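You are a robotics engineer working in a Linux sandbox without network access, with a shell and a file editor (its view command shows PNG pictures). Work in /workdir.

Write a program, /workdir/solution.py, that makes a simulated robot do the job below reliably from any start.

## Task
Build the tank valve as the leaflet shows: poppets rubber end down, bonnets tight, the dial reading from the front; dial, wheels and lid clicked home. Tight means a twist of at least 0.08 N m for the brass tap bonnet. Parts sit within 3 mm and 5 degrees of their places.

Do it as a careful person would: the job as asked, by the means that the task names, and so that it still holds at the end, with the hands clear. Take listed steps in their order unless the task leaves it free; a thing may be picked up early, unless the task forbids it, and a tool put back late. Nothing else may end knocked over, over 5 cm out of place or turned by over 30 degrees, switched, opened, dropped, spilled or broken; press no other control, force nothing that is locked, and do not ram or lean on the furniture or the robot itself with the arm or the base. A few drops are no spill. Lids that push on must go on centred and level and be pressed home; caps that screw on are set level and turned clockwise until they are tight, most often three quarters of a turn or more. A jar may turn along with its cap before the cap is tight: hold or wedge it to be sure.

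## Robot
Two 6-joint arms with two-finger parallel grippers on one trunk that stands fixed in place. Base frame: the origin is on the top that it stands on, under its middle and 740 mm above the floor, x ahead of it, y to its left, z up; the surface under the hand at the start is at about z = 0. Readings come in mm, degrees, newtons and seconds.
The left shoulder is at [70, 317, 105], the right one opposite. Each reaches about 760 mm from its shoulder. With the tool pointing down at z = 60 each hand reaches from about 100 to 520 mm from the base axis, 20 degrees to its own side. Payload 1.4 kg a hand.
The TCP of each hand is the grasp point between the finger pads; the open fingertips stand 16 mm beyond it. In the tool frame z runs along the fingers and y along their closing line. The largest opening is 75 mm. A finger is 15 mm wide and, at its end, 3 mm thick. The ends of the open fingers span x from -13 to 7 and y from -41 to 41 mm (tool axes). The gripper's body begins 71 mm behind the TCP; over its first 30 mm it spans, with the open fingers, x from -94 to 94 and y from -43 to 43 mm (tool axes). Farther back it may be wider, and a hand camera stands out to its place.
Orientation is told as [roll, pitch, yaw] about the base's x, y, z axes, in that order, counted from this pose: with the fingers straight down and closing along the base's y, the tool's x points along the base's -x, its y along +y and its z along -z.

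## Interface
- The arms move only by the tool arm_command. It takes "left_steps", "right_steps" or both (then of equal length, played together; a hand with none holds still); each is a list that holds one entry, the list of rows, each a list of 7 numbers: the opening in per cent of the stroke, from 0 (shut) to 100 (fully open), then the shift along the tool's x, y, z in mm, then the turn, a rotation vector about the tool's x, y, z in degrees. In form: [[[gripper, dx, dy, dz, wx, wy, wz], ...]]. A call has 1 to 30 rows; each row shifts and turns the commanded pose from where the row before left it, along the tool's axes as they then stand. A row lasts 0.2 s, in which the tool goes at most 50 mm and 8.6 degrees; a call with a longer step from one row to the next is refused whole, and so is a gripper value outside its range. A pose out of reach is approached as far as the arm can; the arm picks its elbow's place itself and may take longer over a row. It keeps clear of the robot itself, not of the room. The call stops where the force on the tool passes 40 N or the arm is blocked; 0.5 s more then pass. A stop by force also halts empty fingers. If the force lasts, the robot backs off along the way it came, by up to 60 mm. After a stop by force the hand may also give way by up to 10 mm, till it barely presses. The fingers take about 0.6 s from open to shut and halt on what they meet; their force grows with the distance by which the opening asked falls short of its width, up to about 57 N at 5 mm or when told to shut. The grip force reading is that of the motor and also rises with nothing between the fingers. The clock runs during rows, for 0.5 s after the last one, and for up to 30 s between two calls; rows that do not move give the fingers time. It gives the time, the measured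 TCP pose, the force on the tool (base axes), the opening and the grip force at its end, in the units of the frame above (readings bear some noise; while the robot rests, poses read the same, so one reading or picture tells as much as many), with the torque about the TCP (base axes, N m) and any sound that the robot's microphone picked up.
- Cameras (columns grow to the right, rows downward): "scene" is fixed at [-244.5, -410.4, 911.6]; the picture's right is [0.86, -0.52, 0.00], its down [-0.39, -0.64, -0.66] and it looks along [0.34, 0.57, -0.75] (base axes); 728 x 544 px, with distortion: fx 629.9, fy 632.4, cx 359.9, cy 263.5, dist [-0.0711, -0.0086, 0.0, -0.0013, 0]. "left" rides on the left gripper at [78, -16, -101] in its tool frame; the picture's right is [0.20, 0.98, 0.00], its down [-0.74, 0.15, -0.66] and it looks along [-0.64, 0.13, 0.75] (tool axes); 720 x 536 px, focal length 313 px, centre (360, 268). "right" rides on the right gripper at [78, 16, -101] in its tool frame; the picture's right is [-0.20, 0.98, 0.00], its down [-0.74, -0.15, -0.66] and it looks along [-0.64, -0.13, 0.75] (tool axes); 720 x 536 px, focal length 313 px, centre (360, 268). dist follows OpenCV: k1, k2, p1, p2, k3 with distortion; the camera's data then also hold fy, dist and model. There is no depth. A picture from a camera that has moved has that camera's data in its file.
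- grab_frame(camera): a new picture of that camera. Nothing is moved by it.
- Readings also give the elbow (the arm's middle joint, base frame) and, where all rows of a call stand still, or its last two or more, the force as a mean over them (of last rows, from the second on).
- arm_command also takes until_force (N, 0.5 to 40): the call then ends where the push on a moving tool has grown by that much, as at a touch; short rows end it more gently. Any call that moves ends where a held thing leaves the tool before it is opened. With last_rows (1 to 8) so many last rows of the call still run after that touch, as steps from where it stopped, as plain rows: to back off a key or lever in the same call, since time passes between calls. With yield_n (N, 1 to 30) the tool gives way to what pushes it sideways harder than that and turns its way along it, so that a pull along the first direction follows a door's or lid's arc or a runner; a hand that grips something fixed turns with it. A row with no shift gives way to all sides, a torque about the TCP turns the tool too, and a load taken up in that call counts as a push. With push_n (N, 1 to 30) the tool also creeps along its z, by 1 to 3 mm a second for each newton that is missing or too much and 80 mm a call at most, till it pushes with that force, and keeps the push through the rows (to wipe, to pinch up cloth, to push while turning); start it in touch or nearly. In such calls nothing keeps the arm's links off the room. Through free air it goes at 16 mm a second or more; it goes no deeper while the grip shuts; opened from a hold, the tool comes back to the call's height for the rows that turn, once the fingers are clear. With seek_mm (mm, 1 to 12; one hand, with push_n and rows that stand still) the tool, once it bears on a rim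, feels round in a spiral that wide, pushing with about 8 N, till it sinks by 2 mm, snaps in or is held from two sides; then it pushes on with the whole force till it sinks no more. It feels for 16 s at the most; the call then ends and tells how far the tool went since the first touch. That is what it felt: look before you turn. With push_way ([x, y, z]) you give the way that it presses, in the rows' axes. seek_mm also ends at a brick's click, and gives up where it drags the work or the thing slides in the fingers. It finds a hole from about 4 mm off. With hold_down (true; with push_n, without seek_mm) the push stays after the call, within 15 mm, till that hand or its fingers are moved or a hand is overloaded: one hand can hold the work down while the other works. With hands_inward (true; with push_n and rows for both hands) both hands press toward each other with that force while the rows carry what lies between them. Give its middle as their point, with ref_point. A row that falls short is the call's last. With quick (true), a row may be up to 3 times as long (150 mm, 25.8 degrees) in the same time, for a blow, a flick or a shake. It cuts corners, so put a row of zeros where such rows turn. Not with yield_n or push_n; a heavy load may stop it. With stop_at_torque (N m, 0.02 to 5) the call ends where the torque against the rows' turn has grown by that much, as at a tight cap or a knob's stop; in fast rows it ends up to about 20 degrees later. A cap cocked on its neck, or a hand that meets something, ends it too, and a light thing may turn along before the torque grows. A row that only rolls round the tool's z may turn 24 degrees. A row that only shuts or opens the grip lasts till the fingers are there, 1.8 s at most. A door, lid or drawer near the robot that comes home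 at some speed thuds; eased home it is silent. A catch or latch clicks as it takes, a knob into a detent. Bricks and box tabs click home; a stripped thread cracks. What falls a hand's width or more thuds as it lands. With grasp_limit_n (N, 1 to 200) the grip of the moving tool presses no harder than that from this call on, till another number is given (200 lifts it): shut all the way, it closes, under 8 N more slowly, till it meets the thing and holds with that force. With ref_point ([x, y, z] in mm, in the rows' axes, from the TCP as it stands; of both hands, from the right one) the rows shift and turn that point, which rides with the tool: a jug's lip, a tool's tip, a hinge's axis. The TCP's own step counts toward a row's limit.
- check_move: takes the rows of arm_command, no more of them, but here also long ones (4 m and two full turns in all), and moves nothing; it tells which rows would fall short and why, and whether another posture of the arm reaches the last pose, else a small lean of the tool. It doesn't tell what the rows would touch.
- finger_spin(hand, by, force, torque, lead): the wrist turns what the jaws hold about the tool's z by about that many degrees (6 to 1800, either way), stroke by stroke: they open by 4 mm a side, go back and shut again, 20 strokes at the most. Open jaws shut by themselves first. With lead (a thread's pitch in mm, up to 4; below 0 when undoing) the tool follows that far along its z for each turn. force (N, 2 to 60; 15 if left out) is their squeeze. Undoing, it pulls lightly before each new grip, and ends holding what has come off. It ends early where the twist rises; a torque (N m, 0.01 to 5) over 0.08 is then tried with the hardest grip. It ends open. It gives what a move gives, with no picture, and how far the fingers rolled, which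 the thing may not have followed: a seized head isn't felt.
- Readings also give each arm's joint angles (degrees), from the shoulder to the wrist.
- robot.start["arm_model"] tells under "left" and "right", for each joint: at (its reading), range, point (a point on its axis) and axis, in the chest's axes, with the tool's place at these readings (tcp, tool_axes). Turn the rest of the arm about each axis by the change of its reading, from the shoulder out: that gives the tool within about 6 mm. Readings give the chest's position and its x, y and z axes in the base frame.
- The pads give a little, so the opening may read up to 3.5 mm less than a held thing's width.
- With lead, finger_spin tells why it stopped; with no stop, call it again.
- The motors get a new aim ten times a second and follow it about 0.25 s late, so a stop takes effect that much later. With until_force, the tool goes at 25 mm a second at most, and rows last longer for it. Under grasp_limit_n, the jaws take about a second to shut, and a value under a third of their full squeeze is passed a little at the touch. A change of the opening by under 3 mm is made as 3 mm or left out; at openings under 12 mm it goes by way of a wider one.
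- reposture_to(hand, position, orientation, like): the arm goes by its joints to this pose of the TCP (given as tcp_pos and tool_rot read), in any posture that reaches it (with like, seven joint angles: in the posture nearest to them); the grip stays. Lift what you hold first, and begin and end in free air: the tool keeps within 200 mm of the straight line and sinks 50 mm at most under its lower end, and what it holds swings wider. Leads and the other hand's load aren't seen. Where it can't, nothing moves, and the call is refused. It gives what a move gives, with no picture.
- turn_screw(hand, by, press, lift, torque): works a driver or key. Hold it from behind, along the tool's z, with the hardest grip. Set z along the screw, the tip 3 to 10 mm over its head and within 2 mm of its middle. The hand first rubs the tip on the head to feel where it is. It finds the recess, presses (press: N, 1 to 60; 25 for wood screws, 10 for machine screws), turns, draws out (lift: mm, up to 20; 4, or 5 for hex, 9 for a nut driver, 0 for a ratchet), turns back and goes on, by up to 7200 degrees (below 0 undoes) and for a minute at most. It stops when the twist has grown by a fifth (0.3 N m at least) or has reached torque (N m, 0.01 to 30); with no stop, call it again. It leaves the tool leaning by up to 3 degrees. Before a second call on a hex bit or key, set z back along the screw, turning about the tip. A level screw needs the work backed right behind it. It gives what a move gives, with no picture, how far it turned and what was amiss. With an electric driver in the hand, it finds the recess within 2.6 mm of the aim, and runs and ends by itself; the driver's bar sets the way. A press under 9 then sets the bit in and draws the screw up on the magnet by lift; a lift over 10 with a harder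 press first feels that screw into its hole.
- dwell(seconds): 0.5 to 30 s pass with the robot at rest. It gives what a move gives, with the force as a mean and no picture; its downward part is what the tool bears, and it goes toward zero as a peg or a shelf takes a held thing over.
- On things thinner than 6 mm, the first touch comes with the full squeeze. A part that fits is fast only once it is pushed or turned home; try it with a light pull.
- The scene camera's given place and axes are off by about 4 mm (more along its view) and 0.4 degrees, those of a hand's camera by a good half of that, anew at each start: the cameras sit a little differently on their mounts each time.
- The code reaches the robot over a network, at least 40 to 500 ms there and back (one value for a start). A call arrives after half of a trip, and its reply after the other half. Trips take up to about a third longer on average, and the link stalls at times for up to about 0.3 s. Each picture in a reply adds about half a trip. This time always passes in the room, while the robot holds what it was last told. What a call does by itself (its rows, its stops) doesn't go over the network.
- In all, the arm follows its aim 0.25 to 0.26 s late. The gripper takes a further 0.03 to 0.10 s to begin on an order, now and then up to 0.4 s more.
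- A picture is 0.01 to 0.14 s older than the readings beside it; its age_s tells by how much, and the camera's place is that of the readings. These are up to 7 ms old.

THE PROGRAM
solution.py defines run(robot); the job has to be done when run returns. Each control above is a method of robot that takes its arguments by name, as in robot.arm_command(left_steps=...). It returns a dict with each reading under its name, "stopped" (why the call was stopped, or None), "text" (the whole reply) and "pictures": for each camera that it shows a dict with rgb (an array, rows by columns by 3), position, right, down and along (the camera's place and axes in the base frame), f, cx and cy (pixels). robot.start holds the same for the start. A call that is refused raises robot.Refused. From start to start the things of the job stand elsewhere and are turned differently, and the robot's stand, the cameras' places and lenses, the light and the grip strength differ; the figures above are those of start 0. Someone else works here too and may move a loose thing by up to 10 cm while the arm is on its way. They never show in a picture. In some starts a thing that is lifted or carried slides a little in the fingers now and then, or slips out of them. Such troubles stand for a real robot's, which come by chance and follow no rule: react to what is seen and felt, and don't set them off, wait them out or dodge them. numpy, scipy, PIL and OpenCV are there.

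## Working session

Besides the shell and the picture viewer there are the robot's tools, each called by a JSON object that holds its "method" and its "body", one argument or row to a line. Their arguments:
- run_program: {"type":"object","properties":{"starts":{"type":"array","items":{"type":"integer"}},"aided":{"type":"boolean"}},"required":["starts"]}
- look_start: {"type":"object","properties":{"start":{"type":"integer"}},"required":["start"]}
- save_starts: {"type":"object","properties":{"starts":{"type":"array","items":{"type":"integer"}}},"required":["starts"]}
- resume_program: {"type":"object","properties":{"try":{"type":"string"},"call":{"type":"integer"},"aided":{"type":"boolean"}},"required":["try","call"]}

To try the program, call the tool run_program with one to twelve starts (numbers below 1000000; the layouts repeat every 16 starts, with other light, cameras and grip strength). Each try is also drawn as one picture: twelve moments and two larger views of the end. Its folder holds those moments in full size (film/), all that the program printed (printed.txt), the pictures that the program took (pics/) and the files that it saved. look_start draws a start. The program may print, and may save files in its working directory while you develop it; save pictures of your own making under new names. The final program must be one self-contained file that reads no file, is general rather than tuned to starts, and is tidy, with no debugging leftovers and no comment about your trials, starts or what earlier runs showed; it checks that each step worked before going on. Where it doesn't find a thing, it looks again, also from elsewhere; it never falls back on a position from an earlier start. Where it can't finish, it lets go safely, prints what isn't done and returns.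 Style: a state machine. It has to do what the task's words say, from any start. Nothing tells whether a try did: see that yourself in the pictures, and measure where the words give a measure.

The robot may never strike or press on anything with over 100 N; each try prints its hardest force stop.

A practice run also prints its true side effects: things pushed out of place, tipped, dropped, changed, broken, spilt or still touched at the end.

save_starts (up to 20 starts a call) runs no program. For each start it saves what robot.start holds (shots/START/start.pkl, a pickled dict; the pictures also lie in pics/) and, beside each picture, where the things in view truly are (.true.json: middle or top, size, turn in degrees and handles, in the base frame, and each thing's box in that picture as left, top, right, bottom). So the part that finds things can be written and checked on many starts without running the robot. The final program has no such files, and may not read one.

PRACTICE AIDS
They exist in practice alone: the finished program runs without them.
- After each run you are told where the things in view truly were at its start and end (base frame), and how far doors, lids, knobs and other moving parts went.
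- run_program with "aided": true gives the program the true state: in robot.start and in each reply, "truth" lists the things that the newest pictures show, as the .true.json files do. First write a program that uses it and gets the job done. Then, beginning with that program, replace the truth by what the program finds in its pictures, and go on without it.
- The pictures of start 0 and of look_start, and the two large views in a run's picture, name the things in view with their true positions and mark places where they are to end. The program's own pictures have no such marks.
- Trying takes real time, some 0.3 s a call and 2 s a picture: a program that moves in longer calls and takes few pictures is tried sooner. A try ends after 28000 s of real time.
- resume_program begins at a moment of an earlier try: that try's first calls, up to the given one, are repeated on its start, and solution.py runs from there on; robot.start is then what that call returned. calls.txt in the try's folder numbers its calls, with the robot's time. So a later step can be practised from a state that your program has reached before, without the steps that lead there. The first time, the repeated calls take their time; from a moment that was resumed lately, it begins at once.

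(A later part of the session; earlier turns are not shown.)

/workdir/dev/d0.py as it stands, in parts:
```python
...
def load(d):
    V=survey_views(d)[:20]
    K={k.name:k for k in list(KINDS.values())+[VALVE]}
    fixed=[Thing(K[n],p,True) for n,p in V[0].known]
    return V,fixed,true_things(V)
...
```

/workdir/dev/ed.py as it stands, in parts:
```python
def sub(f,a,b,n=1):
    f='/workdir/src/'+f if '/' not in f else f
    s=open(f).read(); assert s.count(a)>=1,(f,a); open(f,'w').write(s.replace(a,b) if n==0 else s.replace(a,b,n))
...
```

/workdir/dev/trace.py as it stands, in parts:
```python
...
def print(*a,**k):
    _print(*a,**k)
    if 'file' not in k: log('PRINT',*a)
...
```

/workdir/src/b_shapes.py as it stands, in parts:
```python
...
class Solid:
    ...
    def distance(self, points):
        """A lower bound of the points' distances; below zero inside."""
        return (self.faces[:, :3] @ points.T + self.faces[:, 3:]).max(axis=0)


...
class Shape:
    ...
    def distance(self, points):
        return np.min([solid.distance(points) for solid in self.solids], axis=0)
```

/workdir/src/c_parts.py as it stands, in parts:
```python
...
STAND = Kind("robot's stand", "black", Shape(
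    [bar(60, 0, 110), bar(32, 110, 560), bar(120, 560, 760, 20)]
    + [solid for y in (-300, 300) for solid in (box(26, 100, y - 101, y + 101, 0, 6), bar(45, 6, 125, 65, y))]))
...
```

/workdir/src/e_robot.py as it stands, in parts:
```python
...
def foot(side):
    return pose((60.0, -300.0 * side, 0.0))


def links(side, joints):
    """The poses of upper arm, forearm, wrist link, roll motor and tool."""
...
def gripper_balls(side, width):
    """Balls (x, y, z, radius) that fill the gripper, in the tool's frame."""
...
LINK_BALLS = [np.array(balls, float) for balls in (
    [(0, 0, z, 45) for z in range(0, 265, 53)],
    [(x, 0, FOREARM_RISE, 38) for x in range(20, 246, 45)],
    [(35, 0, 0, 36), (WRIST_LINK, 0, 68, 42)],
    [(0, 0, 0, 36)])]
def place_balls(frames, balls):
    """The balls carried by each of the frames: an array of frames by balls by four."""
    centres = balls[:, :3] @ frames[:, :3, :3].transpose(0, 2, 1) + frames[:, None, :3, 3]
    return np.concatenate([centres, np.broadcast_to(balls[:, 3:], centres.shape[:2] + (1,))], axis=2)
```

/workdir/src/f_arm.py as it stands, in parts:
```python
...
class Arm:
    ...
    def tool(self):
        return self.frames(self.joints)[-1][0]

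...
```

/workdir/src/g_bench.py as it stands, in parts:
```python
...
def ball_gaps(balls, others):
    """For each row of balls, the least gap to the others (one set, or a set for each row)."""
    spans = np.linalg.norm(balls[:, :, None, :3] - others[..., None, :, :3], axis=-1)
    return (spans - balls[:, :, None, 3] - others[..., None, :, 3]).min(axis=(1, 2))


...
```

```bash
cd /workdir && cat src/k_job.py dev/trace.py
```

```text
# --------------------------------------------------------------------------------------
# The job, as a state machine. Each state is a method that returns the next state.
# --------------------------------------------------------------------------------------

State = enum.Enum("State", "FIND_VALVE CALIBRATE SURVEY PLAN APPROACH GRASP CARRY SET_DOWN INSERT "
                           "SCREW CHECK RECOVER FINISH END")

TIGHT, PITCH = 0.2, 1.25    # N m that a bonnet is turned to, and mm that it sinks in a turn
HOVER = 3.0                 # a part is lined up this far over what it goes into
MOST_SETBACKS, MOST_MOVES, MOST_LOOKS = 12, 16, 30      # for one step


class Job:
    def __init__(self, robot):
        self.robot = robot
        self.arms = [Arm(robot, "left"), Arm(robot, "right")]
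        self.bench = Bench(self.arms)
        self.eyes, self.planner = Eyes(self.bench), Planner(self.bench)
        self.spotter = Spotter(self.bench, self.eyes)
        self.calibration = self.search = self.move = None
        self.first_views = []               # those of the valve that the arms were calibrated by
        self.steps = list(LEAFLET_STEPS)    # those that are still to be done
        self.fast = False                   # whether the part at hand has clicked, or is tight
        self.setbacks = self.moves = self.looks = 0

    def run(self):
        state = State.FIND_VALVE
        while state is not State.END:
            try:
                state = getattr(self, state.name.lower())()
            except (Setback, self.robot.Refused) as trouble:
                print("Setback:", trouble)
                self.setbacks += 1
                state = State.RECOVER if self.setbacks <= MOST_SETBACKS + 3 else State.END
        print("Not done: " + ", ".join(step.title for step in self.steps) if self.steps else "The valve is built.")

    def park(self, arm):
        if np.abs(arm.joints - PARKED).max() > 8:
            self.bench.travel(arm, PARKED)

    def go(self, arm, joints):
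        """Move an arm, with the other one out of the way."""
        for other in self.arms:
            if other is not arm:
                self.park(other)
        self.bench.travel(arm, np.ravel(joints))

    def overview(self):
        return View(self.robot.grab_frame(camera="scene")["pictures"]["scene"])

    # Getting to know the bench --------------------------------------------------------

    def find_valve(self):
        views = [View(self.robot.start["pictures"]["scene"])]
        for arm in self.arms:
            if arm.opening == STROKE:
                arm.find_fingers()
            arm.opening = 15
            self.bench.travel(arm, PARKED + (35 * (self.setbacks % 3), 0, 0, 0, 0, 0))
        views.append(self.overview())
        fit = max(map(find_valve, views), key=lambda fit: fit.quality)
        if fit.quality < 0.5:
            fit = max((find_valve(arm.look(), (20, 20, 20, 5, 5, 8)) for arm in self.arms), key=lambda fit: fit.quality)
        if fit.quality < 0.5:
            raise Setback("the valve is not to be seen")
        valve = self.bench.valve = Thing(VALVE, flat(*fit.pose[:2, 3], 0, yaw_of(fit.pose)), True)
        fit = max((find_leaflet(view, valve.pose) for view in views), key=lambda fit: fit.quality)
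        self.bench.things += [valve, Thing(LEAFLET, flat(*fit.pose[:2, 3], 0, yaw_of(fit.pose)), True)]
        self.calibration = Calibration(self.arms, valve)
        return State.CALIBRATE

    def calibrate(self):
        valve = self.bench.valve
        for arm in self.arms:
            tried = [joints for joints, *_ in arm.sightings]
            while len(arm.sightings) < 7:
                if len(tried) > len(arm.sightings) + 4:
                    raise Setback(f"the {arm.name} hand's camera does not see the valve")
                options = np.zeros((0, 6))
                for distances in ((180, 290), (290, 400), (400, 560)):
                    if len(options) < 25:
                        options = np.vstack([options, self.bench.vantages(
                            arm, carry(valve.pose, (0, 0, 55)), distances, room=45 if len(arm.sightings) < 3 else 20,
                            alone=True)])
                if not len(options):
                    raise Setback(f"the {arm.name} hand cannot look at the valve")
                merit = [min([route_length(option, [old]) for old in tried], default=0)
                         - 0.25 * route_length(arm.joints, [option]) for option in options]
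                tried.append(options[np.argmax(merit)])
                self.go(arm, tried[-1])
                view = arm.look()
                fit = see_valve(view, VALVE.shape, valve.pose, search=True)
                if fit.quality > 0.58:
                    self.calibration.add(arm, view, fit)
                    self.first_views.append((arm, view))
                view.maps.clear()
        self.search = Search(self.bench, valve.middle, [(480, 1.0)])
        for arm, view in self.first_views:
            view.camera = arm.frames(view.joints)[-1][0] @ arm.mount
        self.first_views.sort(key=lambda each: each[1].camera[2, 3])
        while self.first_views:
            self.take_in(self.first_views.pop()[1])
        self.take_in(self.overview())
        return State.SURVEY

    def take_in(self, view):
        """Learn what a picture tells of the loose things."""
        for thing in self.spotter.review(view):
            self.miss(thing)
        self.search.looked(view, self.spotter.discover(view))

    def miss(self, thing):
        """Begin a search for a thing that is not where it was."""
        if thing in self.bench.things:
            self.bench.things.remove(thing)
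        self.search = Search(self.bench, thing.middle, [(130, 1.0), (260, 0.2), (600, 0.04)])
        self.looks = 0

    def survey(self):
        missing = set(self.bench.missing()) - {BLOCK}
        if not missing or self.looks >= MOST_LOOKS / 2 and self.bench.find(self.steps[0].kind):
            return State.PLAN
        if self.looks >= MOST_LOOKS:
            print(f"The {self.steps[0].title} is nowhere to be seen.")
            return State.FINISH
        self.looks += 1
        arm, joints = self.search.next_look()
        arm.opening = 15
        self.go(arm, joints)
        if self.looks % 4 == 0:
            self.take_in(self.overview())
        if self.looks == 8:
            self.spotter.upset |= missing
        self.take_in(arm.look())
        return State.SURVEY

    # Fetching a part ------------------------------------------------------------------

    def plan(self):
        self.moves += 1
        if not self.steps or self.moves > MOST_MOVES:
            return State.FINISH
        step, self.fast = self.steps[0], False
        self.move = self.planner.plan(step, self.bench.find(step.kind))
        if self.move is None:
            for thing in self.bench.find(step.kind):
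                self.miss(thing)
            raise Setback(f"no arm can bring the {step.title} to its place")
        return State.APPROACH

    def approach(self):
        arm, thing, grip = self.move.arm, self.move.thing, self.move.grip
        arm.opening = min(grip.width + PLAY, STROKE)
        self.go(arm, arm.joints_for(raised(thing.pose @ grip.tool, LIFT)))
        expected, view = thing.pose, arm.look()
        if not self.spotter.confirm(thing, view):
            self.miss(thing)
            self.take_in(view)
            return State.SURVEY
        for other in self.spotter.review(view, skip=thing):
            self.miss(other)
            return State.SURVEY
        change = to_step(inverse(expected) @ thing.pose)
        if norm(thing.middle - carry(expected, thing.kind.shape.middle)) > 8 or norm(change[3:]) > 6:
            thing.pose = at_rest(thing.kind, thing.pose)
            return State.PLAN
        return State.GRASP

    def grasp(self):
        arm, thing, grip = self.move.arm, self.move.thing, self.move.grip
        tool = thing.pose @ grip.tool
        arm.glide(raised(tool, 25))
        if arm.glide(tool, 5, until_force=12):
            raise Setback(f"the fingers met something beside the {thing.kind.name}")
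        arm.settle(tool, (0, 0, FINGERTIP), 1.2, 3)
        held = inverse(arm.tool) @ thing.pose
        arm.set_fingers(0, grasp_limit_n=thing.kind.squeeze)
        if not grip.width - 4.5 < arm.width < grip.width + 3.5 or arm.width < 0.7:
            raise Setback(f"the fingers did not close on the {thing.kind.name}")
        arm.load = Load(thing, grip, shifted(held, (0, -(held @ grip.spot)[1, 3], 0)), arm.width)
        arm.rise(LIFT, 10)
        self.eyes.check_load(arm, arm.look())
        return State.CARRY

    def carry(self):
        arm, step = self.move.arm, self.steps[0]
        lift = step.clear - step.release if self.move.final else LIFT
        self.go(arm, arm.joints_for(raised(self.move.goal, lift) @ inverse(arm.load.pose)))
        return State.INSERT if self.move.final else State.SET_DOWN

    def let_go(self, arm, lift):
        arm.relax()
        load, arm.load = arm.load, None
        load.thing.pose = arm.tool @ load.pose
        arm.set_fingers(load.grip.width + LET_GO)
        arm.rise(lift)

    def set_down(self):
        arm, thing = self.move.arm, self.move.thing
        self.eyes.check_load(arm, arm.look())
        tool = self.move.goal @ inverse(arm.load.pose)
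        arm.glide(raised(tool, 8), 10)
        arm.glide(raised(tool, -4), 2, until_force=5)
        self.let_go(arm, LIFT)
        thing.pose = at_rest(thing.kind, thing.pose)
        self.spotter.upset.add(thing.kind)
        return State.RECOVER

    # Putting it in --------------------------------------------------------------------

    def see_base(self, view):
        base = self.bench.base(self.steps[0])
        return self.eyes.fit(base, [view], base.pose, slack_about(pose((0, 0, 70)), (2, 2, 2, 0.4, 0.4, 0.6)))

    def yaw_on_base(self, placed):
        return yaw_of(inverse(self.bench.base(self.steps[0]).pose) @ placed)

    def sight_seat(self, arm):
        """Look at the held part and at its base. Returns the part's pose at height zero over its place."""
        view = arm.look()
        self.eyes.check_load(arm, view)
        return self.steps[0].seat(self.see_base(view).pose, 0, self.yaw_on_base(self.move.goal))

    def insert(self):
        arm, thing, step = self.move.arm, self.move.thing, self.steps[0]
        tool_at = lambda height: seat @ pose(UP * height) @ inverse(arm.load.pose)
        depth = lambda: (inverse(seat) @ arm.tool @ arm.load.pose)[2, 3]
        seat, arm.clicked = self.sight_seat(arm), False
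        for height in np.arange(step.clear, step.mouth + HOVER + 10, -25):
            arm.settle(tool_at(height), arm.load.pose[:3, 3], 2.5, 1)
        arm.glide(tool_at(step.mouth + HOVER), 5, until_force=10)
        for attempt in range(7):
            seat = self.sight_seat(arm)
            if attempt > 1:
                seat = seat @ pose(0.4 * attempt * ring(0.6, 0, corners=3, phase=40 * attempt)[attempt % 3])
            arm.settle(tool_at(step.mouth + HOVER - 1), arm.load.pose[:3, 3], 0.5)
            for height in (step.mouth - 3, step.release - 3):
                if arm.glide(tool_at(height), 2, until_force=7):
                    break
            if depth() < step.release + 2:
                break
            seat = self.sight_seat(arm)
            if depth() < step.mouth - 3:
                break
            arm.glide(raised(arm.tool, step.mouth + HOVER - depth()), 3)
        else:
            raise Setback(f"the {step.title} does not go in")
        if step.press:
            arm.press(step.press)
        self.fast = arm.clicked
        self.let_go(arm, step.clear - step.release)
        height = step.release if step.kind is BONNET else step.home
        thing.pose, thing.seated = step.seat(self.bench.base(step).pose, height, self.yaw_on_base(thing.pose)), True
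        return State.CHECK

    def screw(self):
        thing, step = self.move.thing, self.steps[0]
        midway = step.seat(self.bench.valve.pose, (step.release + step.home) / 2, self.yaw_on_base(thing.pose))
        grips = [grip for grip in BONNET.grips if grip.spot[2, 2] < -0.999 and grip.width < 23]
        options = [(cost + 0.02 * abs(arm.joints_for(midway @ grip.tool)[0, 5]), arm, grip)
                   for arm in self.arms for cost, grip in zip(self.planner.picks(arm, thing, grips, 25), grips)
                   if cost < np.inf]
        if not options:
            raise Setback("no hand gets straight over the bonnet")
        _, arm, grip = min(options, key=lambda option: option[0])
        self.move.arm, arm.opening = arm, grip.width + 12
        self.go(arm, arm.joints_for(raised(midway @ grip.tool, 25)))
        tool = self.see_base(arm.look()).pose @ inverse(self.bench.valve.pose) @ midway @ grip.tool
        stalls = 0
        for _ in range(9):
            tool = tool @ flat(0, 0, 0, yaw_of(inverse(tool) @ arm.tool))
            if arm.glide(tool, 5, until_force=12):
                raise Setback("the fingers met something beside the bonnet")
            arm.settle(tool, (0, 0, FINGERTIP), 1.0, 3)
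            stalls = stalls + 1 if arm.spin(290, TIGHT, PITCH) else 0
            if stalls == 2:
                break
        self.fast = stalls == 2
        arm.rise(25)
        return State.CHECK

    def check(self):
        arm, thing, step = self.move.arm, self.move.thing, self.steps[0]
        view = arm.look()
        base = self.bench.base(step).pose @ inverse(self.see_base(view).pose)
        view.camera = base @ view.camera
        fit = self.eyes.fit_seated(thing, view)
        thing.pose = fit.pose
        if fit.quality < POOR_FIT:
            self.spotter.upset.add(thing.kind)
            self.miss(thing)
            raise Setback(f"the {step.title} has not stayed in its place")
        turned = self.yaw_on_base(fit.pose if len(step.yaws) > 4 else self.move.goal)
        off = to_step(inverse(step.seat(self.bench.base(step).pose, step.home, turned)) @ fit.pose)
        straight = norm(off[:2]) < 2.5 and norm(off[3:]) < 4.5
        if straight and step.kind is BONNET and off[2] < 8 and (off[2] > 2 or not self.fast):
            self.moves += 4
            return State.SCREW if self.moves <= MOST_MOVES else State.FINISH
        if not straight or off[2] > 2.5 or step.press and not self.fast and off[2] > 1:
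            thing.seated = False
            raise Setback(f"the {step.title} does not sit right")
        self.steps.pop(0)
        self.setbacks = self.moves = 0
        self.planner.failed.clear()
        return State.SURVEY if self.steps else State.FINISH

    # Getting out of trouble -----------------------------------------------------------

    def recover(self):
        for arm in self.arms:
            if arm.load and arm.slipped:
                load, arm.load = arm.load, None
                load.thing.pose = arm.tool @ load.pose
                self.spotter.upset.add(load.thing.kind)
                self.miss(load.thing)
            if arm.load:
                self.planner.failed.append(self.move)
                arm.rise(max(0.0, 150 - arm.tool[2, 3]) / 2)
                self.move = self.planner.put_down(arm)
                if self.move is None:
                    raise Setback(f"there is no place to put the {arm.load.thing.kind.name} down")
                return State.CARRY
            if self.move and arm is self.move.arm and self.bench.room(arm, arm.joints, arm.width)[0][0] < 10:
                self.planner.failed.append(self.move)
                arm.set_fingers(max(arm.opening, arm.width + LET_GO))
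                arm.rise(30)
        if self.setbacks >= MOST_SETBACKS or not self.steps:
            return State.FINISH
        return State.SURVEY if self.search else State.CALIBRATE if self.calibration else State.FIND_VALVE

    def finish(self):
        for arm in sorted(self.arms, key=lambda arm: arm.tool[2, 3]):
            self.park(arm)
        return State.END


def run(robot):
    Job(robot).run()


# ---- dev only: tracing ----
import pickle,time,traceback
np.set_printoptions(precision=1, suppress=True, linewidth=250)
LOGF=open('log.txt','w'); T0=time.time(); CALL=[0]; FITS=[]; TRUTH={}; LAST_TRUTH=[]
_print=print
def log(*a): _print('%4.0f c%-3d'%(time.time()-T0,CALL[0]),*a,file=LOGF,flush=True)
KINDS={'tap poppet':POPPET,'brass tap bonnet':BONNET,'gauge magnet rotor':ROTOR,'level dial':DIAL,'red hand wheel':RED_WHEEL,'green hand wheel':GREEN_WHEEL,'yellow valve housing':HOUSING,'vent hose stub':STUB,'clear housing lid':LID,'small drilled block':BLOCK,'tank valve leaflet':LEAFLET}
def thing_of(t):
    k=KINDS[t['name']]; base=flat(*t['centre'][:2],t['foot_top_z'][0],t['yaw']+{DIAL:90,RED_WHEEL:15,GREEN_WHEEL:15,HOUSING:90,LEAFLET:90}.get(k,0))
    if t['tilt']>45: base=base@k.tumbles[0]
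    return Thing(k,base,k is LEAFLET)
def take_truth(r):
    if r.get('truth') is not None:
        LAST_TRUTH[:]=r['truth']
        for t in r['truth']:
            same=[k for k in TRUTH if k[0]==t['name']]
            near=[k for k in same if norm(np.array(k[1])-t['centre'])<15]
            if not near and len(same)>=(2 if KINDS.get(t['name']) in(POPPET,BONNET,STUB) else 1): near=[min(same,key=lambda k:norm(np.array(k[1])-t['centre']))]
            for k in near: del TRUTH[k]
            TRUTH[t['name'],tuple(t['centre'])]=t
def spy(robot):
    take_truth(robot.start)
    for name in ('arm_command','grab_frame','finger_spin','dwell'):
        def wrapped(f=getattr(robot,name),name=name,**kw):
            CALL[0]+=1
            try: r=f(**kw)
            except Exception as e: log('   REFUSED',name,e); raise
            take_truth(r)
            extra=[l for l in r.get('text','').split('\n') if not l.startswith(('left_','right_','clock','chest','left joints','right joints'))]
            if name!='grab_frame':
                h='left' if 'left_steps' in kw or kw.get('hand')=='left' else 'right'
                o={k:v for k,v in kw.items() if 'steps' not in k and k!='push_way'}
                log('     ',name[:3],h[0],len(kw.get(h+'_steps',[[]])[0]),o or '','t%.0f'%r['clock'],'tcp',r[h+'_tcp_pos'],'F',r[h+'_contact_force'],'w',r[h+'_grip_width'],*[e[:330].replace('; the commanded pose now lies on the row\'s line, as far along as the tool got','') for e in extra])
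            return r
        setattr(robot,name,wrapped)
def wrap_method(cls,name,after):
    f=getattr(cls,name)
    def g(self,*a,**k):
        r=f(self,*a,**k); after(self,r,*a,**k); return r
    setattr(cls,name,g)
LAGS=[]
_send=Arm.send
def send(self,readings,**o):
    r=_send(self,readings,**o)
    if not r: log('           lag mm',(self.reading-readings[-1])[:3,3])
    return r
Arm.send=send
def _look(self,v): v.call=CALL[0]; v.h=self.name; v.width=self.width; v.mount=self.mount; v.truth=list(LAST_TRUTH)
wrap_method(Arm,'look',_look)
def report(tag,thing,view,fit,start=None):
    c=carry(fit.pose,thing.kind.shape.middle)
    T=[t for t in view.truth if KINDS.get(t['name']) is thing.kind]; t=min(T,key=lambda t:norm(c-t['centre']),default=None)
    log('  ',tag,thing.kind.name,'q%.2f'%fit.quality,fit.points,'at',c,'tilt %.1f yaw %.1f'%(angle_between(fit.pose[:3,2],UP),yaw_of(fit.pose)),*(['TRUE',t['centre'],t['tilt'],t['yaw']] if t else []))
    FITS.append(dict(call=view.call,h=view.h,tag=tag,kind=thing.kind.name,pose=fit.pose,camera=view.camera,q=fit.quality,width=view.width,mount=view.mount,screens=None))
def _conf(s,r,thing,view):
    log('   confirm',thing.kind.name,r,'at',thing.middle,'tilt %.0f yaw %.0f'%(angle_between(thing.pose[:3,2],UP),yaw_of(thing.pose)),'doubt %.1f'%thing.doubt,'scores',np.array(sorted(SC)[::-1][:4]).round(2).tolist()); SC.clear()
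    FITS.append(dict(call=view.call,h=view.h,tag='confirm' if r else 'GONE',kind=thing.kind.name,pose=thing.pose,camera=view.camera,q=0,width=view.width,mount=view.mount))
SC=[]
wrap_method(Spotter,'score',lambda s,r,*a: SC.append(r))
_cf=Spotter.confirm
Spotter.confirm=lambda s,t,v:(SC.clear(),_cf(s,t,v))[1]
wrap_method(Spotter,'confirm',_conf)
_disc=Spotter.discover
def disc(s,view):
    old=list(s.bench.things); known=[(t.kind.name,t.pose) for t in old]; L=_disc(s,view)
    FITS.append(dict(call=view.call,h=view.h,tag='survey',kind=None,pose=None,camera=view.camera,q=0,width=view.width,mount=view.mount,truth=view.truth,things=known))
    for t in s.bench.things:
        if t not in old:
            log('   FOUND in',view.call,t.kind.name,t.middle,'tilt %.0f yaw %.0f'%(angle_between(t.pose[:3,2],UP),yaw_of(t.pose)),'doubt %.1f'%t.doubt)
            FITS.append(dict(call=view.call,h=view.h,tag='found',kind=t.kind.name,pose=t.pose,camera=view.camera,q=0,width=view.width,mount=view.mount))
    log('   view',view.call,'leads',[(t.kind.name,round(sc,2),t.middle[:2].round().tolist()) for sc,t in L],'missing',[k.name for k in s.bench.missing()])
    return L
Spotter.discover=disc
def _ov(s,v): v.call=CALL[0]; v.h='scene'; v.width=0; v.mount=np.eye(4); v.truth=[]
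wrap_method(Job,'overview',_ov)
def _seat(s,r,thing,view): report('check',thing,view,r); log('      off',to_step(inverse(thing.pose)@r.pose))
wrap_method(Eyes,'fit_seated',_seat)
_fv=find_valve
def find_valve(*a):
    f=_fv(*a); log('   valve q %.2f'%f.quality,to_step(f.pose)); return f
def _load(s,r,arm,view): report('load',arm.load.thing,view,r); log('      in hand',to_step(arm.load.pose@arm.load.grip.tool))
wrap_method(Eyes,'check_load',_load)
def _base(s,r,view): b=s.bench.base(s.steps[0]); report('base',b,view,r); log('      base off',to_step(flat(0,0,-75)@inverse(b.pose)@r.pose@flat(0,0,75)))
wrap_method(Job,'see_base',_base)
def _fr(s,r,thing,views,*a):
    if len(views)>1: report('two',thing,views[-1],r)
wrap_method(Eyes,'fit_resting',_fr)
def _plan(s,m,step,things):
    if m: log('MOVE',step.title,m.arm.name,'cost %.1f'%m.cost,'from',m.thing.middle,'tilt %.0f/%.0f'%tuple(angle_between((p@m.grip.tool)[:3,2],-UP) for p in(m.thing.pose,m.goal)),'w',m.grip.width,'bite',m.grip.bite,'final' if m.final else 'RELAY %s'%m.goal[:3,3])
wrap_method(Planner,'plan',_plan)
def _ss(s,seat,arm): log('      over seat',to_step(inverse(seat)@arm.tool@arm.load.pose))
wrap_method(Job,'sight_seat',_ss)
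for _n in State.__members__:
    if hasattr(Job,_n.lower()):
        def _w(self,*a,f=getattr(Job,_n.lower()),n=_n):
            log(n); return f(self,*a)
        setattr(Job,_n.lower(),_w)
def print(*a,**k):
    _print(*a,**k)
    if 'file' not in k: log('PRINT',*a)
def run(robot):
    spy(robot); job=Job(robot)
    try: job.run()
    except Exception: log(traceback.format_exc()); print('CRASH',traceback.format_exc()[-600:])
    finally: pickle.dump(dict(fits=FITS,lags=LAGS,things=[(t.kind.name,t.pose,t.seated) for t in job.bench.things]),open('fits.pkl','wb'))
```

```bash
cd /workdir && cat dev/self_exp.py dev/lib.py dev/dr.py dev/drop_exp.py dev/ed.py && cat > dev/se1.py <<'E'
import pickle,collections,re
for s in (8,9):
    D=pickle.load(open(f'runs/017_start{s}/self.pkl','rb'))
    c=collections.Counter(re.sub(r'[-\d.]+','N',d[3])[:200] for d in D)
    for k,v in c.most_common(12): print(v,repr(k))
E
python3 dev/se1.py
```

```text
# ---- dev only: where the robot's own guard refuses ----
def run(robot):
    job=Job(robot); b=job.bench; rng=np.random.default_rng(int(robot.start['pictures']['scene']['rgb'].sum())%100000); out=[]
    for a in job.arms: a.opening=45; b.travel(a,PARKED)
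    arm=job.arms[rng.integers(2)]
    while len(out)<260:
        near=rng.random()<0.7
        c=foot(arm.side)[:3,3] if near else np.zeros(3); r=rng.uniform(90,220); an=rng.uniform(-110,110)
        p=c+rot_z(an)@(r,0,0)+UP*rng.uniform(15,90)
        T=pose(p,rot_z(rng.uniform(0,360))@rot_y(rng.uniform(-50,40))@DOWNWARD)
        J=solve_joints(arm.side,T)[0]
        if joint_room(J)<3: continue
        g,h=b.room(arm,J[None],45)
        if g[0]<-5 or h[0]<1: continue
        mid=J.copy(); mid[1:4]=PARKED[1:4]; far=solve_joints(arm.side,pose(p+unit((p-foot(arm.side)[:3,3])*(1,1,0))*(60 if near else -60)+UP*50,T[:3,:3]))[0]
        if joint_room(far)<3: continue
        way=np.vstack([np.linspace(arm.joints,mid,5)[1:],np.linspace(mid,far,7)[1:],np.linspace(far,J,5)[1:]])
        R=list(links(arm.side,way)[-1]); rows=[[60]+to_step(inverse(p0)@q).round(3).tolist() for p0,q in zip([arm.reading]+R,R)]
        try: t=robot.check_move(**{arm.name+'_steps':[rows]})['text']
        except robot.Refused as e: t='REFUSED '+str(e)
        out.append((arm.side,J,way,t))
    pickle.dump(out,open('self.pkl','wb'))
"""loads src/*.py into this namespace + dev helpers"""
import glob,json,pickle,os,sys,time
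for _f in sorted(glob.glob('/workdir/src/*.py')):
    exec(compile(open(_f).read(),_f,'exec'))
np.set_printoptions(precision=2, suppress=True, linewidth=220)
def loadpic(f):
    d=json.load(open(f[:-4]+'.json')); d['rgb']=cv2.imread(f)[...,::-1].copy(); return d
def overlay(view,items,crop=None,sc=3,gamma=0.8,pad=12,size=None):
    """items: (shape, placed in camera frame[, colour])"""
    outs=[view.outline(it[0],it[1],gap=4/sc)[1] for it in items]
    if crop is None:
        a=np.vstack(outs)
        if len(a)==0: a=np.array([[360,200.]])
        crop=np.r_[np.maximum(a.min(0)-pad,0),np.minimum(a.max(0)+pad,view.rgb.shape[1::-1])].astype(int)
    crop=np.array(crop)
    if size: sc=size/max(crop[2]-crop[0],crop[3]-crop[1])
    im=cv2.resize(view.rgb[crop[1]:crop[3],crop[0]:crop[2],::-1],None,fx=sc,fy=sc,interpolation=cv2.INTER_CUBIC if sc>=1 else cv2.INTER_AREA)
    im=(255*(im/255.)**gamma).astype(np.uint8)
    for it,px in zip(items,outs):
        for u in (px-crop[:2]+.5)*sc-.5:
            x,y=int(round(u[0])),int(round(u[1]))
            if 0<=x<im.shape[1] and 0<=y<im.shape[0]: im[y,x]=it[2] if len(it)>2 else (255,255,0)
    return im
def montage(ims,cols,out,labels=None):
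    H=max(i.shape[0] for i in ims);W=max(i.shape[1] for i in ims)
    M=np.zeros(((len(ims)+cols-1)//cols*H,cols*W,3),np.uint8)
    for k,i in enumerate(ims):
        M[k//cols*H:k//cols*H+i.shape[0],k%cols*W:k%cols*W+i.shape[1]]=i
        if labels: cv2.putText(M,str(labels[k]),(k%cols*W+2,k//cols*H+12),0,0.42,(0,255,255),1)
    cv2.imwrite(out,M)
def truth(st):
    T={}
    for f in glob.glob(f'/workdir/shots/{st}/pics/*.true.json'):
        for t in json.load(open(f))['things']: T[t['name'],tuple(t['centre'])]=t
    return list(T.values())
def mkview(d):
    v=View(dict(rgb=d['rgb'],f=313,cx=360,cy=268,right=[1,0,0],down=[0,1,0],along=[0,0,1],position=[0,0,0]))
    v.camera=d['camera']; v.joints=d['joints']; v.hand=[(gripper_shape(round(d['width'])),inverse(d['mount']),1.5)]; v.tag=d['tag']; v.h=d['h']
    return v
def cropat(v,p,rmm,size=260,g=0.7):
    c=v.project(np.array([p],float))[0]; r=rmm*313/norm(v.camera[:3,3]-p)
    M=np.array([[-2*r/size,0,c[0]+r],[0,-2*r/size,c[1]+r]])
    im=cv2.warpAffine(v.rgb[...,::-1],M,(size,size),flags=cv2.INTER_CUBIC|cv2.WARP_INVERSE_MAP)
    return (255*(im/255.)**g).astype(np.uint8)
class FakeRobot:
    def __init__(s,st): s.start=pickle.load(open(f'/workdir/shots/{st}/start.pkl','rb'))
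def recal(path,st,log=False):
    """redo the calibration of a data.pkl; returns data with new cameras"""
    D=pickle.load(open(path,'rb')); r=FakeRobot(st%16); arms=[Arm(r,'left'),Arm(r,'right')]; valve=Thing(VALVE,D['valve']); cal=Calibration(arms,valve)
    for a in arms: a.sightings=list(D['cal'][a.name][1]); a.tcp_seen=D['cal'][a.name][2]
    t=time.time(); cal.errors=least_squares(cal.misses,cal.errors,loss='soft_l1',f_scale=2,x_scale=cal.SPREAD,ftol=1e-3).x; m=cal.misses(cal.errors)
    if log: print('cal %.2fs'%(time.time()-t),'cost',(m**2).sum().round(),len(m)-len(cal.errors),cal.errors.round(2))
    for d in D['views']:
        a=arms[d['h']=='right']; d['camera']=a.frames(d['joints'])[-1][0]@a.mount; d['mount']=a.mount
    D['valve']=valve.pose; D['arms']=arms
    return D
KINDS={'tap poppet':POPPET,'brass tap bonnet':BONNET,'gauge magnet rotor':ROTOR,'level dial':DIAL,'red hand wheel':RED_WHEEL,'green hand wheel':GREEN_WHEEL,'yellow valve housing':HOUSING,'vent hose stub':STUB,'clear housing lid':LID,'small drilled block':BLOCK,'tank valve leaflet':LEAFLET}
def thing_of(t):
    k=KINDS[t['name']]; base=flat(*t['centre'][:2],t['foot_top_z'][0],t['yaw']+{DIAL:90,RED_WHEEL:15,GREEN_WHEEL:15,HOUSING:90,LEAFLET:90}.get(k,0))
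    if t['tilt']>45: base=base@k.tumbles[0]
    return Thing(k,base,k is LEAFLET)
def picfiles(d):
    calls=[int(l.split()[0]) for l in open(d+'/calls.txt') if 'grab_frame' in l]
    fs=sorted((f for f in glob.glob(d+'/pics/*.png') if not os.path.basename(f).startswith('000')),key=lambda f:int(os.path.basename(f).split('_')[0]))
    if len(calls)!=len(fs): print('pics',len(fs),'calls',len(calls))
    return dict(zip(calls,fs))
def logged_view(d,call):
    x=[x for x in pickle.load(open(d+'/fits.pkl','rb'))['fits'] if x['call']==call][0]
    v=View(loadpic(picfiles(d)[call])); v.camera=x['camera']; v.hand=[(gripper_shape(round(x['width'])),inverse(x['mount']),1.5)]
    return v
class NoBench: things=[]
"""drop dataset"""
from lib import *
K={k.name:k for k in list(KINDS.values())+[VALVE,STAND]}
def drops(pat='/workdir/runs/016_*'):
    out=[]
    for d in sorted(glob.glob(pat)):
        P=picfiles(d); G={}
        for x in pickle.load(open(d+'/fits.pkl','rb'))['fits']:
            if x['tag']=='drop': x['file']=P[x['call']]; x['run']=d[-3:]; G.setdefault(x['id'],[]).append(x)
        out+=[g for g in G.values() if g[-1]['truth']]
    return out
def dview(x):
    v=View(loadpic(x['file'])); v.camera=x['camera']; v.hand=[(gripper_shape(round(x['width'])),inverse(x['mount']),1.5)]; v.joints=np.zeros(6); v.call=x['call']; return v
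if __name__=='__main__':
    ims=[];labs=[]
    for g in drops():
        t=g[-1]['truth']; w=g[0]['what']
        if eval(sys.argv[1]):
            for x in g: ims.append(cropat(dview(x),np.array(t['centre'],float),K[w].shape.radius+12,size=125,g=.8)); labs.append(f"{x['run']}/{x['call']}")
    montage(ims,12,sys.argv[2] if len(sys.argv)>2 else 'v/a.png',labs)

# ---- dev only: how parts land ----
def run(robot):
    spy(robot); job=Job(robot); b=job.bench
    rng=np.random.default_rng(int(robot.start['pictures']['scene']['rgb'].sum())%100000)
    try:
        job.take_in=lambda v:None
        job.find_valve(); job.calibrate(); job.overview()
        for t in TRUTH.values():
            if KINDS[t['name']] is not LEAFLET: th=thing_of(t); th.doubt=2; b.things.append(th); b.ground.append(th.pose[:2,3])
        job.spotter.review=lambda *a,**k:[]
        todo=[t for t in b.things if not t.seated and t.kind is not BLOCK]
        todo=[todo[i] for i in rng.permutation(len(todo))]; todo.sort(key=lambda t:t.kind in(HOUSING,LID))
        for th in todo:
            arm=None
            try:
                for k in range(3):
                    opts=[(c,a,g) for a in job.arms for c,g in zip(job.planner.picks(a,th,th.kind.grips),th.kind.grips)]
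                    c,arm,g=min(opts,key=lambda o:o[0])
                    if c==np.inf: raise Setback('no pick')
                    job.move=Move(arm,th,g,None,False,c); st=job.approach()
                    if st is not State.PLAN: break
                if st is not State.GRASP: raise Setback('not confirmed')
                job.grasp()
                over=rng.random()<0.35 and th.kind not in(HOUSING,LID)
                h=100 if over else rng.choice([55,110]); pace=rng.choice([15,30])
                spots=b.free_spots(th)
                for k in range(60):
                    xy=b.valve.pose[:2,3]+rng.uniform(-70,70,2) if over else spots[rng.integers(len(spots))]
                    a=rng.uniform(0,6.28); d=np.array([np.cos(a),np.sin(a),0])
                    low=carry(th.pose,th.kind.shape.corners)[:,2].min(); rel=pose(th.middle*(1,1,0)+UP*low)
                    G=flat(*xy,h,heading(np.r_[xy,0]-foot(arm.side)[:3,3])-heading(th.middle-foot(arm.side)[:3,3]))@inverse(rel)@arm.tool
                    T=[shifted(G,d*pace*i) for i in range(-3,3)]; J=arm.joints_for(T)
                    if joint_room(J).min()>4 and b.room(arm,J,60,load=arm.load,alone=True)[0].min()>6: break
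                else: arm.glide(raised(arm.tool,-44)); job.let_go(arm,45); raise Setback('no drop place')
                try:
                    job.go(arm,J[0]); R=list(links(arm.side,J[1:])[-1])
                    rows=[[0 if i<2 else 100*min(75,g.width+10)/75]+to_step(inverse(p)@q).round(3).tolist() for i,(p,q) in enumerate(zip([arm.reading]+R,R))]
                    arm.note(robot.arm_command(**{arm.name+'_steps':[rows]})); real=False
                except Setback as e:
                    if not arm.slipped: raise
                    real=True
                arm.load=None; at=arm.tool[:3,3]; b.things.remove(th); arm.opening=15
                name=[n for n,k in KINDS.items() if k is th.kind][0]
                def truth_now():
                    L=[t for t in LAST_TRUTH if t['name']==name and not any(o.kind is th.kind and norm(o.middle-t['centre'])<12 for o in b.things)]
                    return L[0] if L else None
                job.park(arm); job.overview(); t=truth_now(); aim=np.array(t['centre'],float) if t else at*(1,1,0); tried=[]
                for k in range(3):
                    o=[(a,j) for a in job.arms for j in b.vantages(a,aim+np.r_[rng.uniform(-40,40,2),0]*(k==0),(190,330) if k else (260,380),600,alone=True)[:15]]
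                    if not o: break
                    eye=lambda a,j:unit((a.frames(j)[-1][0]@a.mount)[:3,3]-aim)
                    a,j=max(o,key=lambda e:min([norm(eye(*e)-u) for u in tried],default=0)*600-route_length(e[0].joints,[e[1]])-300*(e[0] is not arm)); tried.append(eye(a,j))
                    a.opening=15; job.go(a,j); v=a.look(); t=truth_now() or t
                    if t: aim=np.array(t['centre'],float)
                    FITS.append(dict(call=v.call,h=v.h,tag='drop',kind=None,pose=None,camera=v.camera,q=0,width=v.width,mount=v.mount,truth=t,what=th.kind.name,at=at,id=id(th),things=[(x.kind.name,x.pose,x.seated) for x in b.things]))
                log('DROP',th.kind.name,'REAL' if real else 'over' if over else 'h%d'%h,'pace',pace,'tilt0 %.0f'%angle_between(th.pose[:3,2],UP),*(['moved %.0f'%norm((aim-at)[:2]),'from valve %.0f'%norm((aim-b.valve.middle)[:2]),'z',aim[2],'tilt',t['tilt']] if t else ['LOST']))
                if t: th.pose=pose(aim-th.kind.shape.middle,None); b.things.append(th)
            except (Setback,robot.Refused) as e:
                log('SKIP',th.kind.name,e)
                if arm and arm.load: arm.load=None; arm.set_fingers(60)
                if arm: arm.rise(40)
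        job.finish()
    except Exception: log(traceback.format_exc()); print('CRASH',traceback.format_exc()[-600:])
    finally: pickle.dump(dict(fits=FITS),open('fits.pkl','wb'))
def sub(f,a,b,n=1):
    f='/workdir/src/'+f if '/' not in f else f
    s=open(f).read(); assert s.count(a)>=1,(f,a); open(f,'w').write(s.replace(a,b) if n==0 else s.replace(a,b,n))
def between(f,a,b,new):
    f='/workdir/src/'+f if '/' not in f else f
    s=open(f).read(); i=s.index(a); j=s.index(b,i+1) if b else len(s); open(f,'w').write(s[:i]+new+s[j:])
208 'every row is in reach'
17 "right hand would fall short: row N (row N: the arm would meet the robot's body; short by N mm and N degrees; no clear posture reaches the last pose from here; it does with the tool turned by [N, N, N]"
12 "right hand would fall short: row N (row N: the arm would meet the robot's body; short by N mm and N degrees; no clear posture reaches the last pose from here)"
4 "right hand would fall short: row N, N, N, N, N (row N: the arm would meet the robot's body; short by N mm and N degrees; no clear posture reaches the last pose from here; it does with the tool turned "
3 "right hand would fall short: row N, N, N (row N: the arm would meet the robot's body; short by N mm and N degrees; another posture of the arm reaches the last pose)"
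2 "right hand would fall short: row N, N, N, N, N, N, N, N (row N: the arm would meet the robot's body; short by N mm and N degrees; another posture of the arm reaches the last pose)"
2 "right hand would fall short: row N, N (row N: the arm would meet the robot's body; short by N mm and N degrees; no clear posture reaches the last pose from here; it does with the tool turned by [N, N,"
2 "right hand would fall short: row N, N (row N: the arm would meet the robot's body; short by N mm and N degrees; no clear posture reaches the last pose from here)"
2 "right hand would fall short: row N, N, N, N, N (row N: the arm would meet the robot's body; short by N mm and N degrees; another posture of the arm reaches the last pose)"
2 "right hand would fall short: row N, N, N (row N: the arm would meet the robot's body; short by N mm and N degrees; no clear posture reaches the last pose from here)"
1 "right hand would fall short: row N, N, N, N, N, N, N (row N: the arm would meet the robot's body; short by N mm and N degrees; another posture of the arm reaches the last pose)"
1 "right hand would fall short: row N (row N: the arm would meet the robot's body; short by N mm and N degrees; another posture of the arm reaches the last pose)"
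220 'every row is in reach'
18 "left hand would fall short: row N (row N: the arm would meet the robot's body; short by N mm and N degrees; no clear posture reaches the last pose from here; it does with the tool turned by [N, N, N] "
8 "left hand would fall short: row N (row N: the arm would meet the robot's body; short by N mm and N degrees; no clear posture reaches the last pose from here)"
5 "left hand would fall short: row N, N (row N: the arm would meet the robot's body; short by N mm and N degrees; no clear posture reaches the last pose from here)"
2 "left hand would fall short: row N, N, N, N, N (row N: the arm would meet the robot's body; short by N mm and N degrees; another posture of the arm reaches the last pose)"
2 "left hand would fall short: row N, N, N (row N: the arm would meet the robot's body; short by N mm and N degrees; no clear posture reaches the last pose from here)"
1 "left hand would fall short: row N, N, N (row N: the arm would meet the robot's body; short by N mm and N degrees; another posture of the arm reaches the last pose)"
1 "left hand would fall short: row N (row N: the arm would meet the robot's body; short by N mm and N degrees; another posture of the arm reaches the last pose)"
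1 "left hand would fall short: row N, N, N, N (row N: the arm would meet the robot's body; short by N mm and N degrees; another posture of the arm reaches the last pose)"
1 "left hand would fall short: row N, N, N, N, N, N, N (row N: the arm would meet the robot's body; short by N mm and N degrees; another posture of the arm reaches the last pose)"
1 "left hand would fall short: row N, N, N, N, N, N, N, N, N (row N: the arm would meet the robot's body; short by N mm and N degrees; no clear posture reaches the last pose from here; it does with the t"
```

```bash
cd /workdir && cat > dev/se2.py <<'E'
from lib import *
import re
rows=[]
for s in (8,9):
    for side,J,way,t in pickle.load(open(f'runs/017_start{s}/self.pkl','rb')):
        bad=[]
        if 'short' in t: bad=[int(x) for x in re.search(r'short: row ([\d, ]+) \(',t).group(1).split(',')]
        first=min(bad) if bad else 99
        for i,j in enumerate(way):
            if i+1<=first and i>=7: rows.append((side,j,i+1==first))
print(len(rows),sum(r[2] for r in rows))
F=[];Y=[]
for side,j,y in rows:
    *body,tool=links(side,j)
    hb=place_balls(tool,gripper_balls(side,45))[0]
    wb=np.vstack([place_balls(f,b)[0] for f,b in zip(body[2:],LINK_BALLS[2:])])
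    ub=place_balls(body[0],LINK_BALLS[0]); fb=place_balls(body[1],LINK_BALLS[1])
    st=lambda b:(STAND.shape.distance(b[:,:3])-b[:,3]).min()
    p=tool[0,:3,3]
    F.append([np.hypot(*(p-foot(side)[:3,3])[:2]),np.hypot(*p[:2]),p[2],st(hb),st(wb),ball_gaps(hb[None],ub[0])[0],ball_gaps(wb[None],ub[0])[0],ball_gaps(hb[None],fb[0])[0],*j]); Y.append(y)
F=np.array(F);Y=np.array(Y)
print('rfoot r0 z standhand standwrist hand-upper wrist-upper hand-fore joints')
np.set_printoptions(precision=0)
print(F[Y][np.argsort(F[Y][:,0])])
for k in range(8): print(k,'ok min',np.sort(F[~Y][:,k])[[0,3,10,30]],'bad max',np.sort(F[Y][:,k])[[-1,-3,-10,-30]])
pickle.dump((rows,F,Y),open('/tmp/se.pkl','wb'))
E
OMP_NUM_THREADS=1 python3 dev/se2.py
```

```text
3509 86
rfoot r0 z standhand standwrist hand-upper wrist-upper hand-fore joints
[[ 88. 223.  77. ...  72. 101.  30.]
 [ 92. 346.  65. ...  72.  88.  32.]
 [ 94. 222.  73. ...  78. 104. -42.]
 ...
 [455. 166.  36. ...  44.  63. -54.]
 [468. 182.  49. ...  63.  77. -48.]
 [477. 187.  62. ...  45.  65. -45.]]
0 ok min [ 94. 106. 110. 119.] bad max [477. 455. 231. 146.]
1 ok min [25. 42. 50. 65.] bad max [473. 464. 446. 408.]
2 ok min [17. 20. 22. 24.] bad max [211. 146.  88.  64.]
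3 ok min [-39. -36. -27. -17.] bad max [51. 45. 34. 20.]
4 ok min [-42. -36. -11.  -5.] bad max [123. 116.  95.  67.]
5 ok min [-4. -2.  3.  6.] bad max [232. 204. 116.  19.]
6 ok min [22. 44. 46. 60.] bad max [213. 206. 142.  76.]
7 ok min [-1. -1. -1. -1.] bad max [ 1.  0.  0. -0.]
```

```bash
cd /workdir && cat > dev/se3.py <<'E'
from lib import *
rows,F,Y=pickle.load(open('/tmp/se.pkl','rb'))
np.set_printoptions(precision=0,threshold=100000)
G=F[Y]; G=G[np.argsort(-G[:,5])]
print('rfoot r0 z standhand standwrist hand-upper wrist-upper hand-fore joints'); print(G[:42])
for lo,hi in ((-9,0),(0,5),(5,10),(10,15),(15,20),(20,25),(25,30),(30,40),(40,60)):
    m=(F[:,5]>=lo)&(F[:,5]<hi); m2=(F[:,3]>=lo)&(F[:,3]<hi); print(lo,hi,'hand-upper',m.sum(),Y[m].sum(),'stand-hand',m2.sum(),Y[m2].sum())
E
OMP_NUM_THREADS=1 python3 dev/se3.py
```

```text
rfoot r0 z standhand standwrist hand-upper wrist-upper hand-fore joints
[[ 477.  187.   62.   23.   79.  232.  211.   -0.   85.   32.   80.   45.   65.  -45.]
 [ 455.  166.   36.   17.   55.  228.  206.   -0.   85.   31.   86.   44.   63.  -54.]
 [ 468.  182.   49.    6.   60.  204.  213.   -1.   88.   42.   64.   63.   77.  -48.]
 [ 352.   81.   49.  -13.   59.  191.  183.    0.   78.   24.   96.   69.   51. -104.]
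 [ 344.   41.  136.  -19.   38.  187.  184.   -1.   83.   16.   89.   77.   73.   84.]
 [ 307.    3.  211.  -33.  -27.  181.  179.   -1.   93.  -11.   99.   71.   90.  102.]
 [ 299.   79.  126.  -23.   26.  176.  180.   -1.   84.    6.   97.   73.   98.   64.]
 [ 264.   43.  159.  -31.   40.  142.  168.   -0.   81.    7.   97.   84.   64.   45.]
 [ 251.  103.  146.  -42.  -42.  134.  166.   -0.  106.   -3.  108.   75.  112.  -56.]
 [ 231.   75.   71.  -17.   36.  116.  142.   -1.   80.   -6.  126.   62.   77.   80.]
 [ 211.   99.   57.   10.   54.   42.   52.    0.   67.  -25.  155.   44.   52.  100.]
 [ 131.  435.   44.   21.   95.   42.  104.   -0. -129.    8.  135.   70.   68.   30.]
 [ 124.  429.   50.   26.  121.   38.  111.   -1.  -91.   -6.  134.   68.   83.   22.]
 [ 126.  201.   60.   37.  116.   37.  107.   -1.   42.   -1.  133.   73.   74.   31.]
 [ 135.  437.   59.   36.   92.   37.  101.   -1.  -78.  -19.  137.   67.   94.  -43.]
 [ 135.  181.   55.   23.   22.   30.   91.   -1.   93.  -28.  141.   63.   85.  -47.]
 [ 129.  433.   65.   41.  102.   29.   96.   -1. -124.  -12.  137.   72.   74.   42.]
 [ 159.  464.   32.   20.   62.   28.   47.   -0. -137.  -18.  154.   54.   60.   72.]
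 [ 121.  425.   70.   37.   78.   27.  100.   -1.  -97.  -25.  137.   68.   90.   24.]
 [ 143.  248.   42.   30.   15.   26.   69.   -0.   90.  -19.  147.   62.  111.  -64.]
 [ 114.  420.   70.   46.  110.   23.  112.   -1.  -95.  -12.  132.   73.   86.   15.]
 [ 146.  231.   32.   22.   32.   22.   59.   -1.   87.  -28.  150.   60.  102.  -83.]
 [ 107.  412.   69.   35.  112.   22.  101.   -1. -118.   -7.  134.   76.   78.   26.]
 [ 145.  178.   28.   17.   47.   21.   55.    0.   51.  -28.  150.   61.   50.  -95.]
 [ 152.  449.   18.   31.   34.   20.   40.   -0.  -76.  -41.  157.   46.   59.  -59.]
 [ 140.  445.   37.   14.   55.   20.   63.   -1. -102.  -28.  148.   62.   80.   79.]
 [ 127.  429.   66.   35.   87.   20.   77.   -0.  -43.   -5.  141.   73.  117.  -39.]
 [  97.  238.   20.   -1.   89.   19.   79.   -1.   30.   -6.  144.   62.   79.   28.]
 [ 143.  174.   51.   29.   40.   19.   62.    0.  120.  -28.  146.   70.  133.  102.]
 [ 167.  320.   35.   29.   43.   19.   42.   -0.   63.  -29.  155.   54.  115.  -90.]
 [ 151.  457.   34.   17.   48.   16.   49.   -1. -113.  -29.  152.   59.   72.   85.]
 [ 148.  446.   42.   19.   45.   16.   57.   -1.  -67.  -30.  150.   62.  105.  -85.]
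 [ 146.  161.   49.   26.   46.   15.   63.   -1.   72.  -30.  148.   64.   75.   83.]
 [ 147.  161.   47.   24.   46.   15.   49.   -0.   45.  -25.  151.   62.   63.   71.]
 [ 145.  408.   38.   26.   41.   15.   48.    1.  -65.  -27.  151.   66.   42. -103.]
 [ 132.  175.   38.   15.   48.   14.   66.   -1.  112.  -36.  148.   60.  108.   65.]
 [ 123.  195.   64.   34.   69.   14.   82.   -1.  140.  -31.  141.   70.   90.  -65.]
 [ 125.  187.   56.   31.   67.   14.   75.   -0.   81.  -31.  142.   74.   71. -105.]
 [ 117.  420.   58.   11.   69.   13.   70.   -1.  -89.  -45.  147.   62.  101.   32.]
 [ 105.  400.   36.   14.   62.   12.   74.   -1.  -64.  -26.  145.   63.   88.   33.]
 [ 126.  430.   35.   12.   48.   12.   65.   -0.  -80.  -29.  146.   70.  110.  108.]
 [ 158.  463.   50.   26.   44.   12.   40.   -0. -120.  -28.  154.   60.   60.   79.]]
-9 0 hand-upper 21 16 stand-hand 69 4
0 5 hand-upper 28 13 stand-hand 63 4
5 10 hand-upper 40 9 stand-hand 66 9
10 15 hand-upper 38 10 stand-hand 84 10
15 20 hand-upper 63 9 stand-hand 113 18
20 25 hand-upper 73 5 stand-hand 128 11
25 30 hand-upper 72 4 stand-hand 120 9
30 40 hand-upper 183 4 stand-hand 288 8
40 60 hand-upper 457 2 stand-hand 610 4
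```

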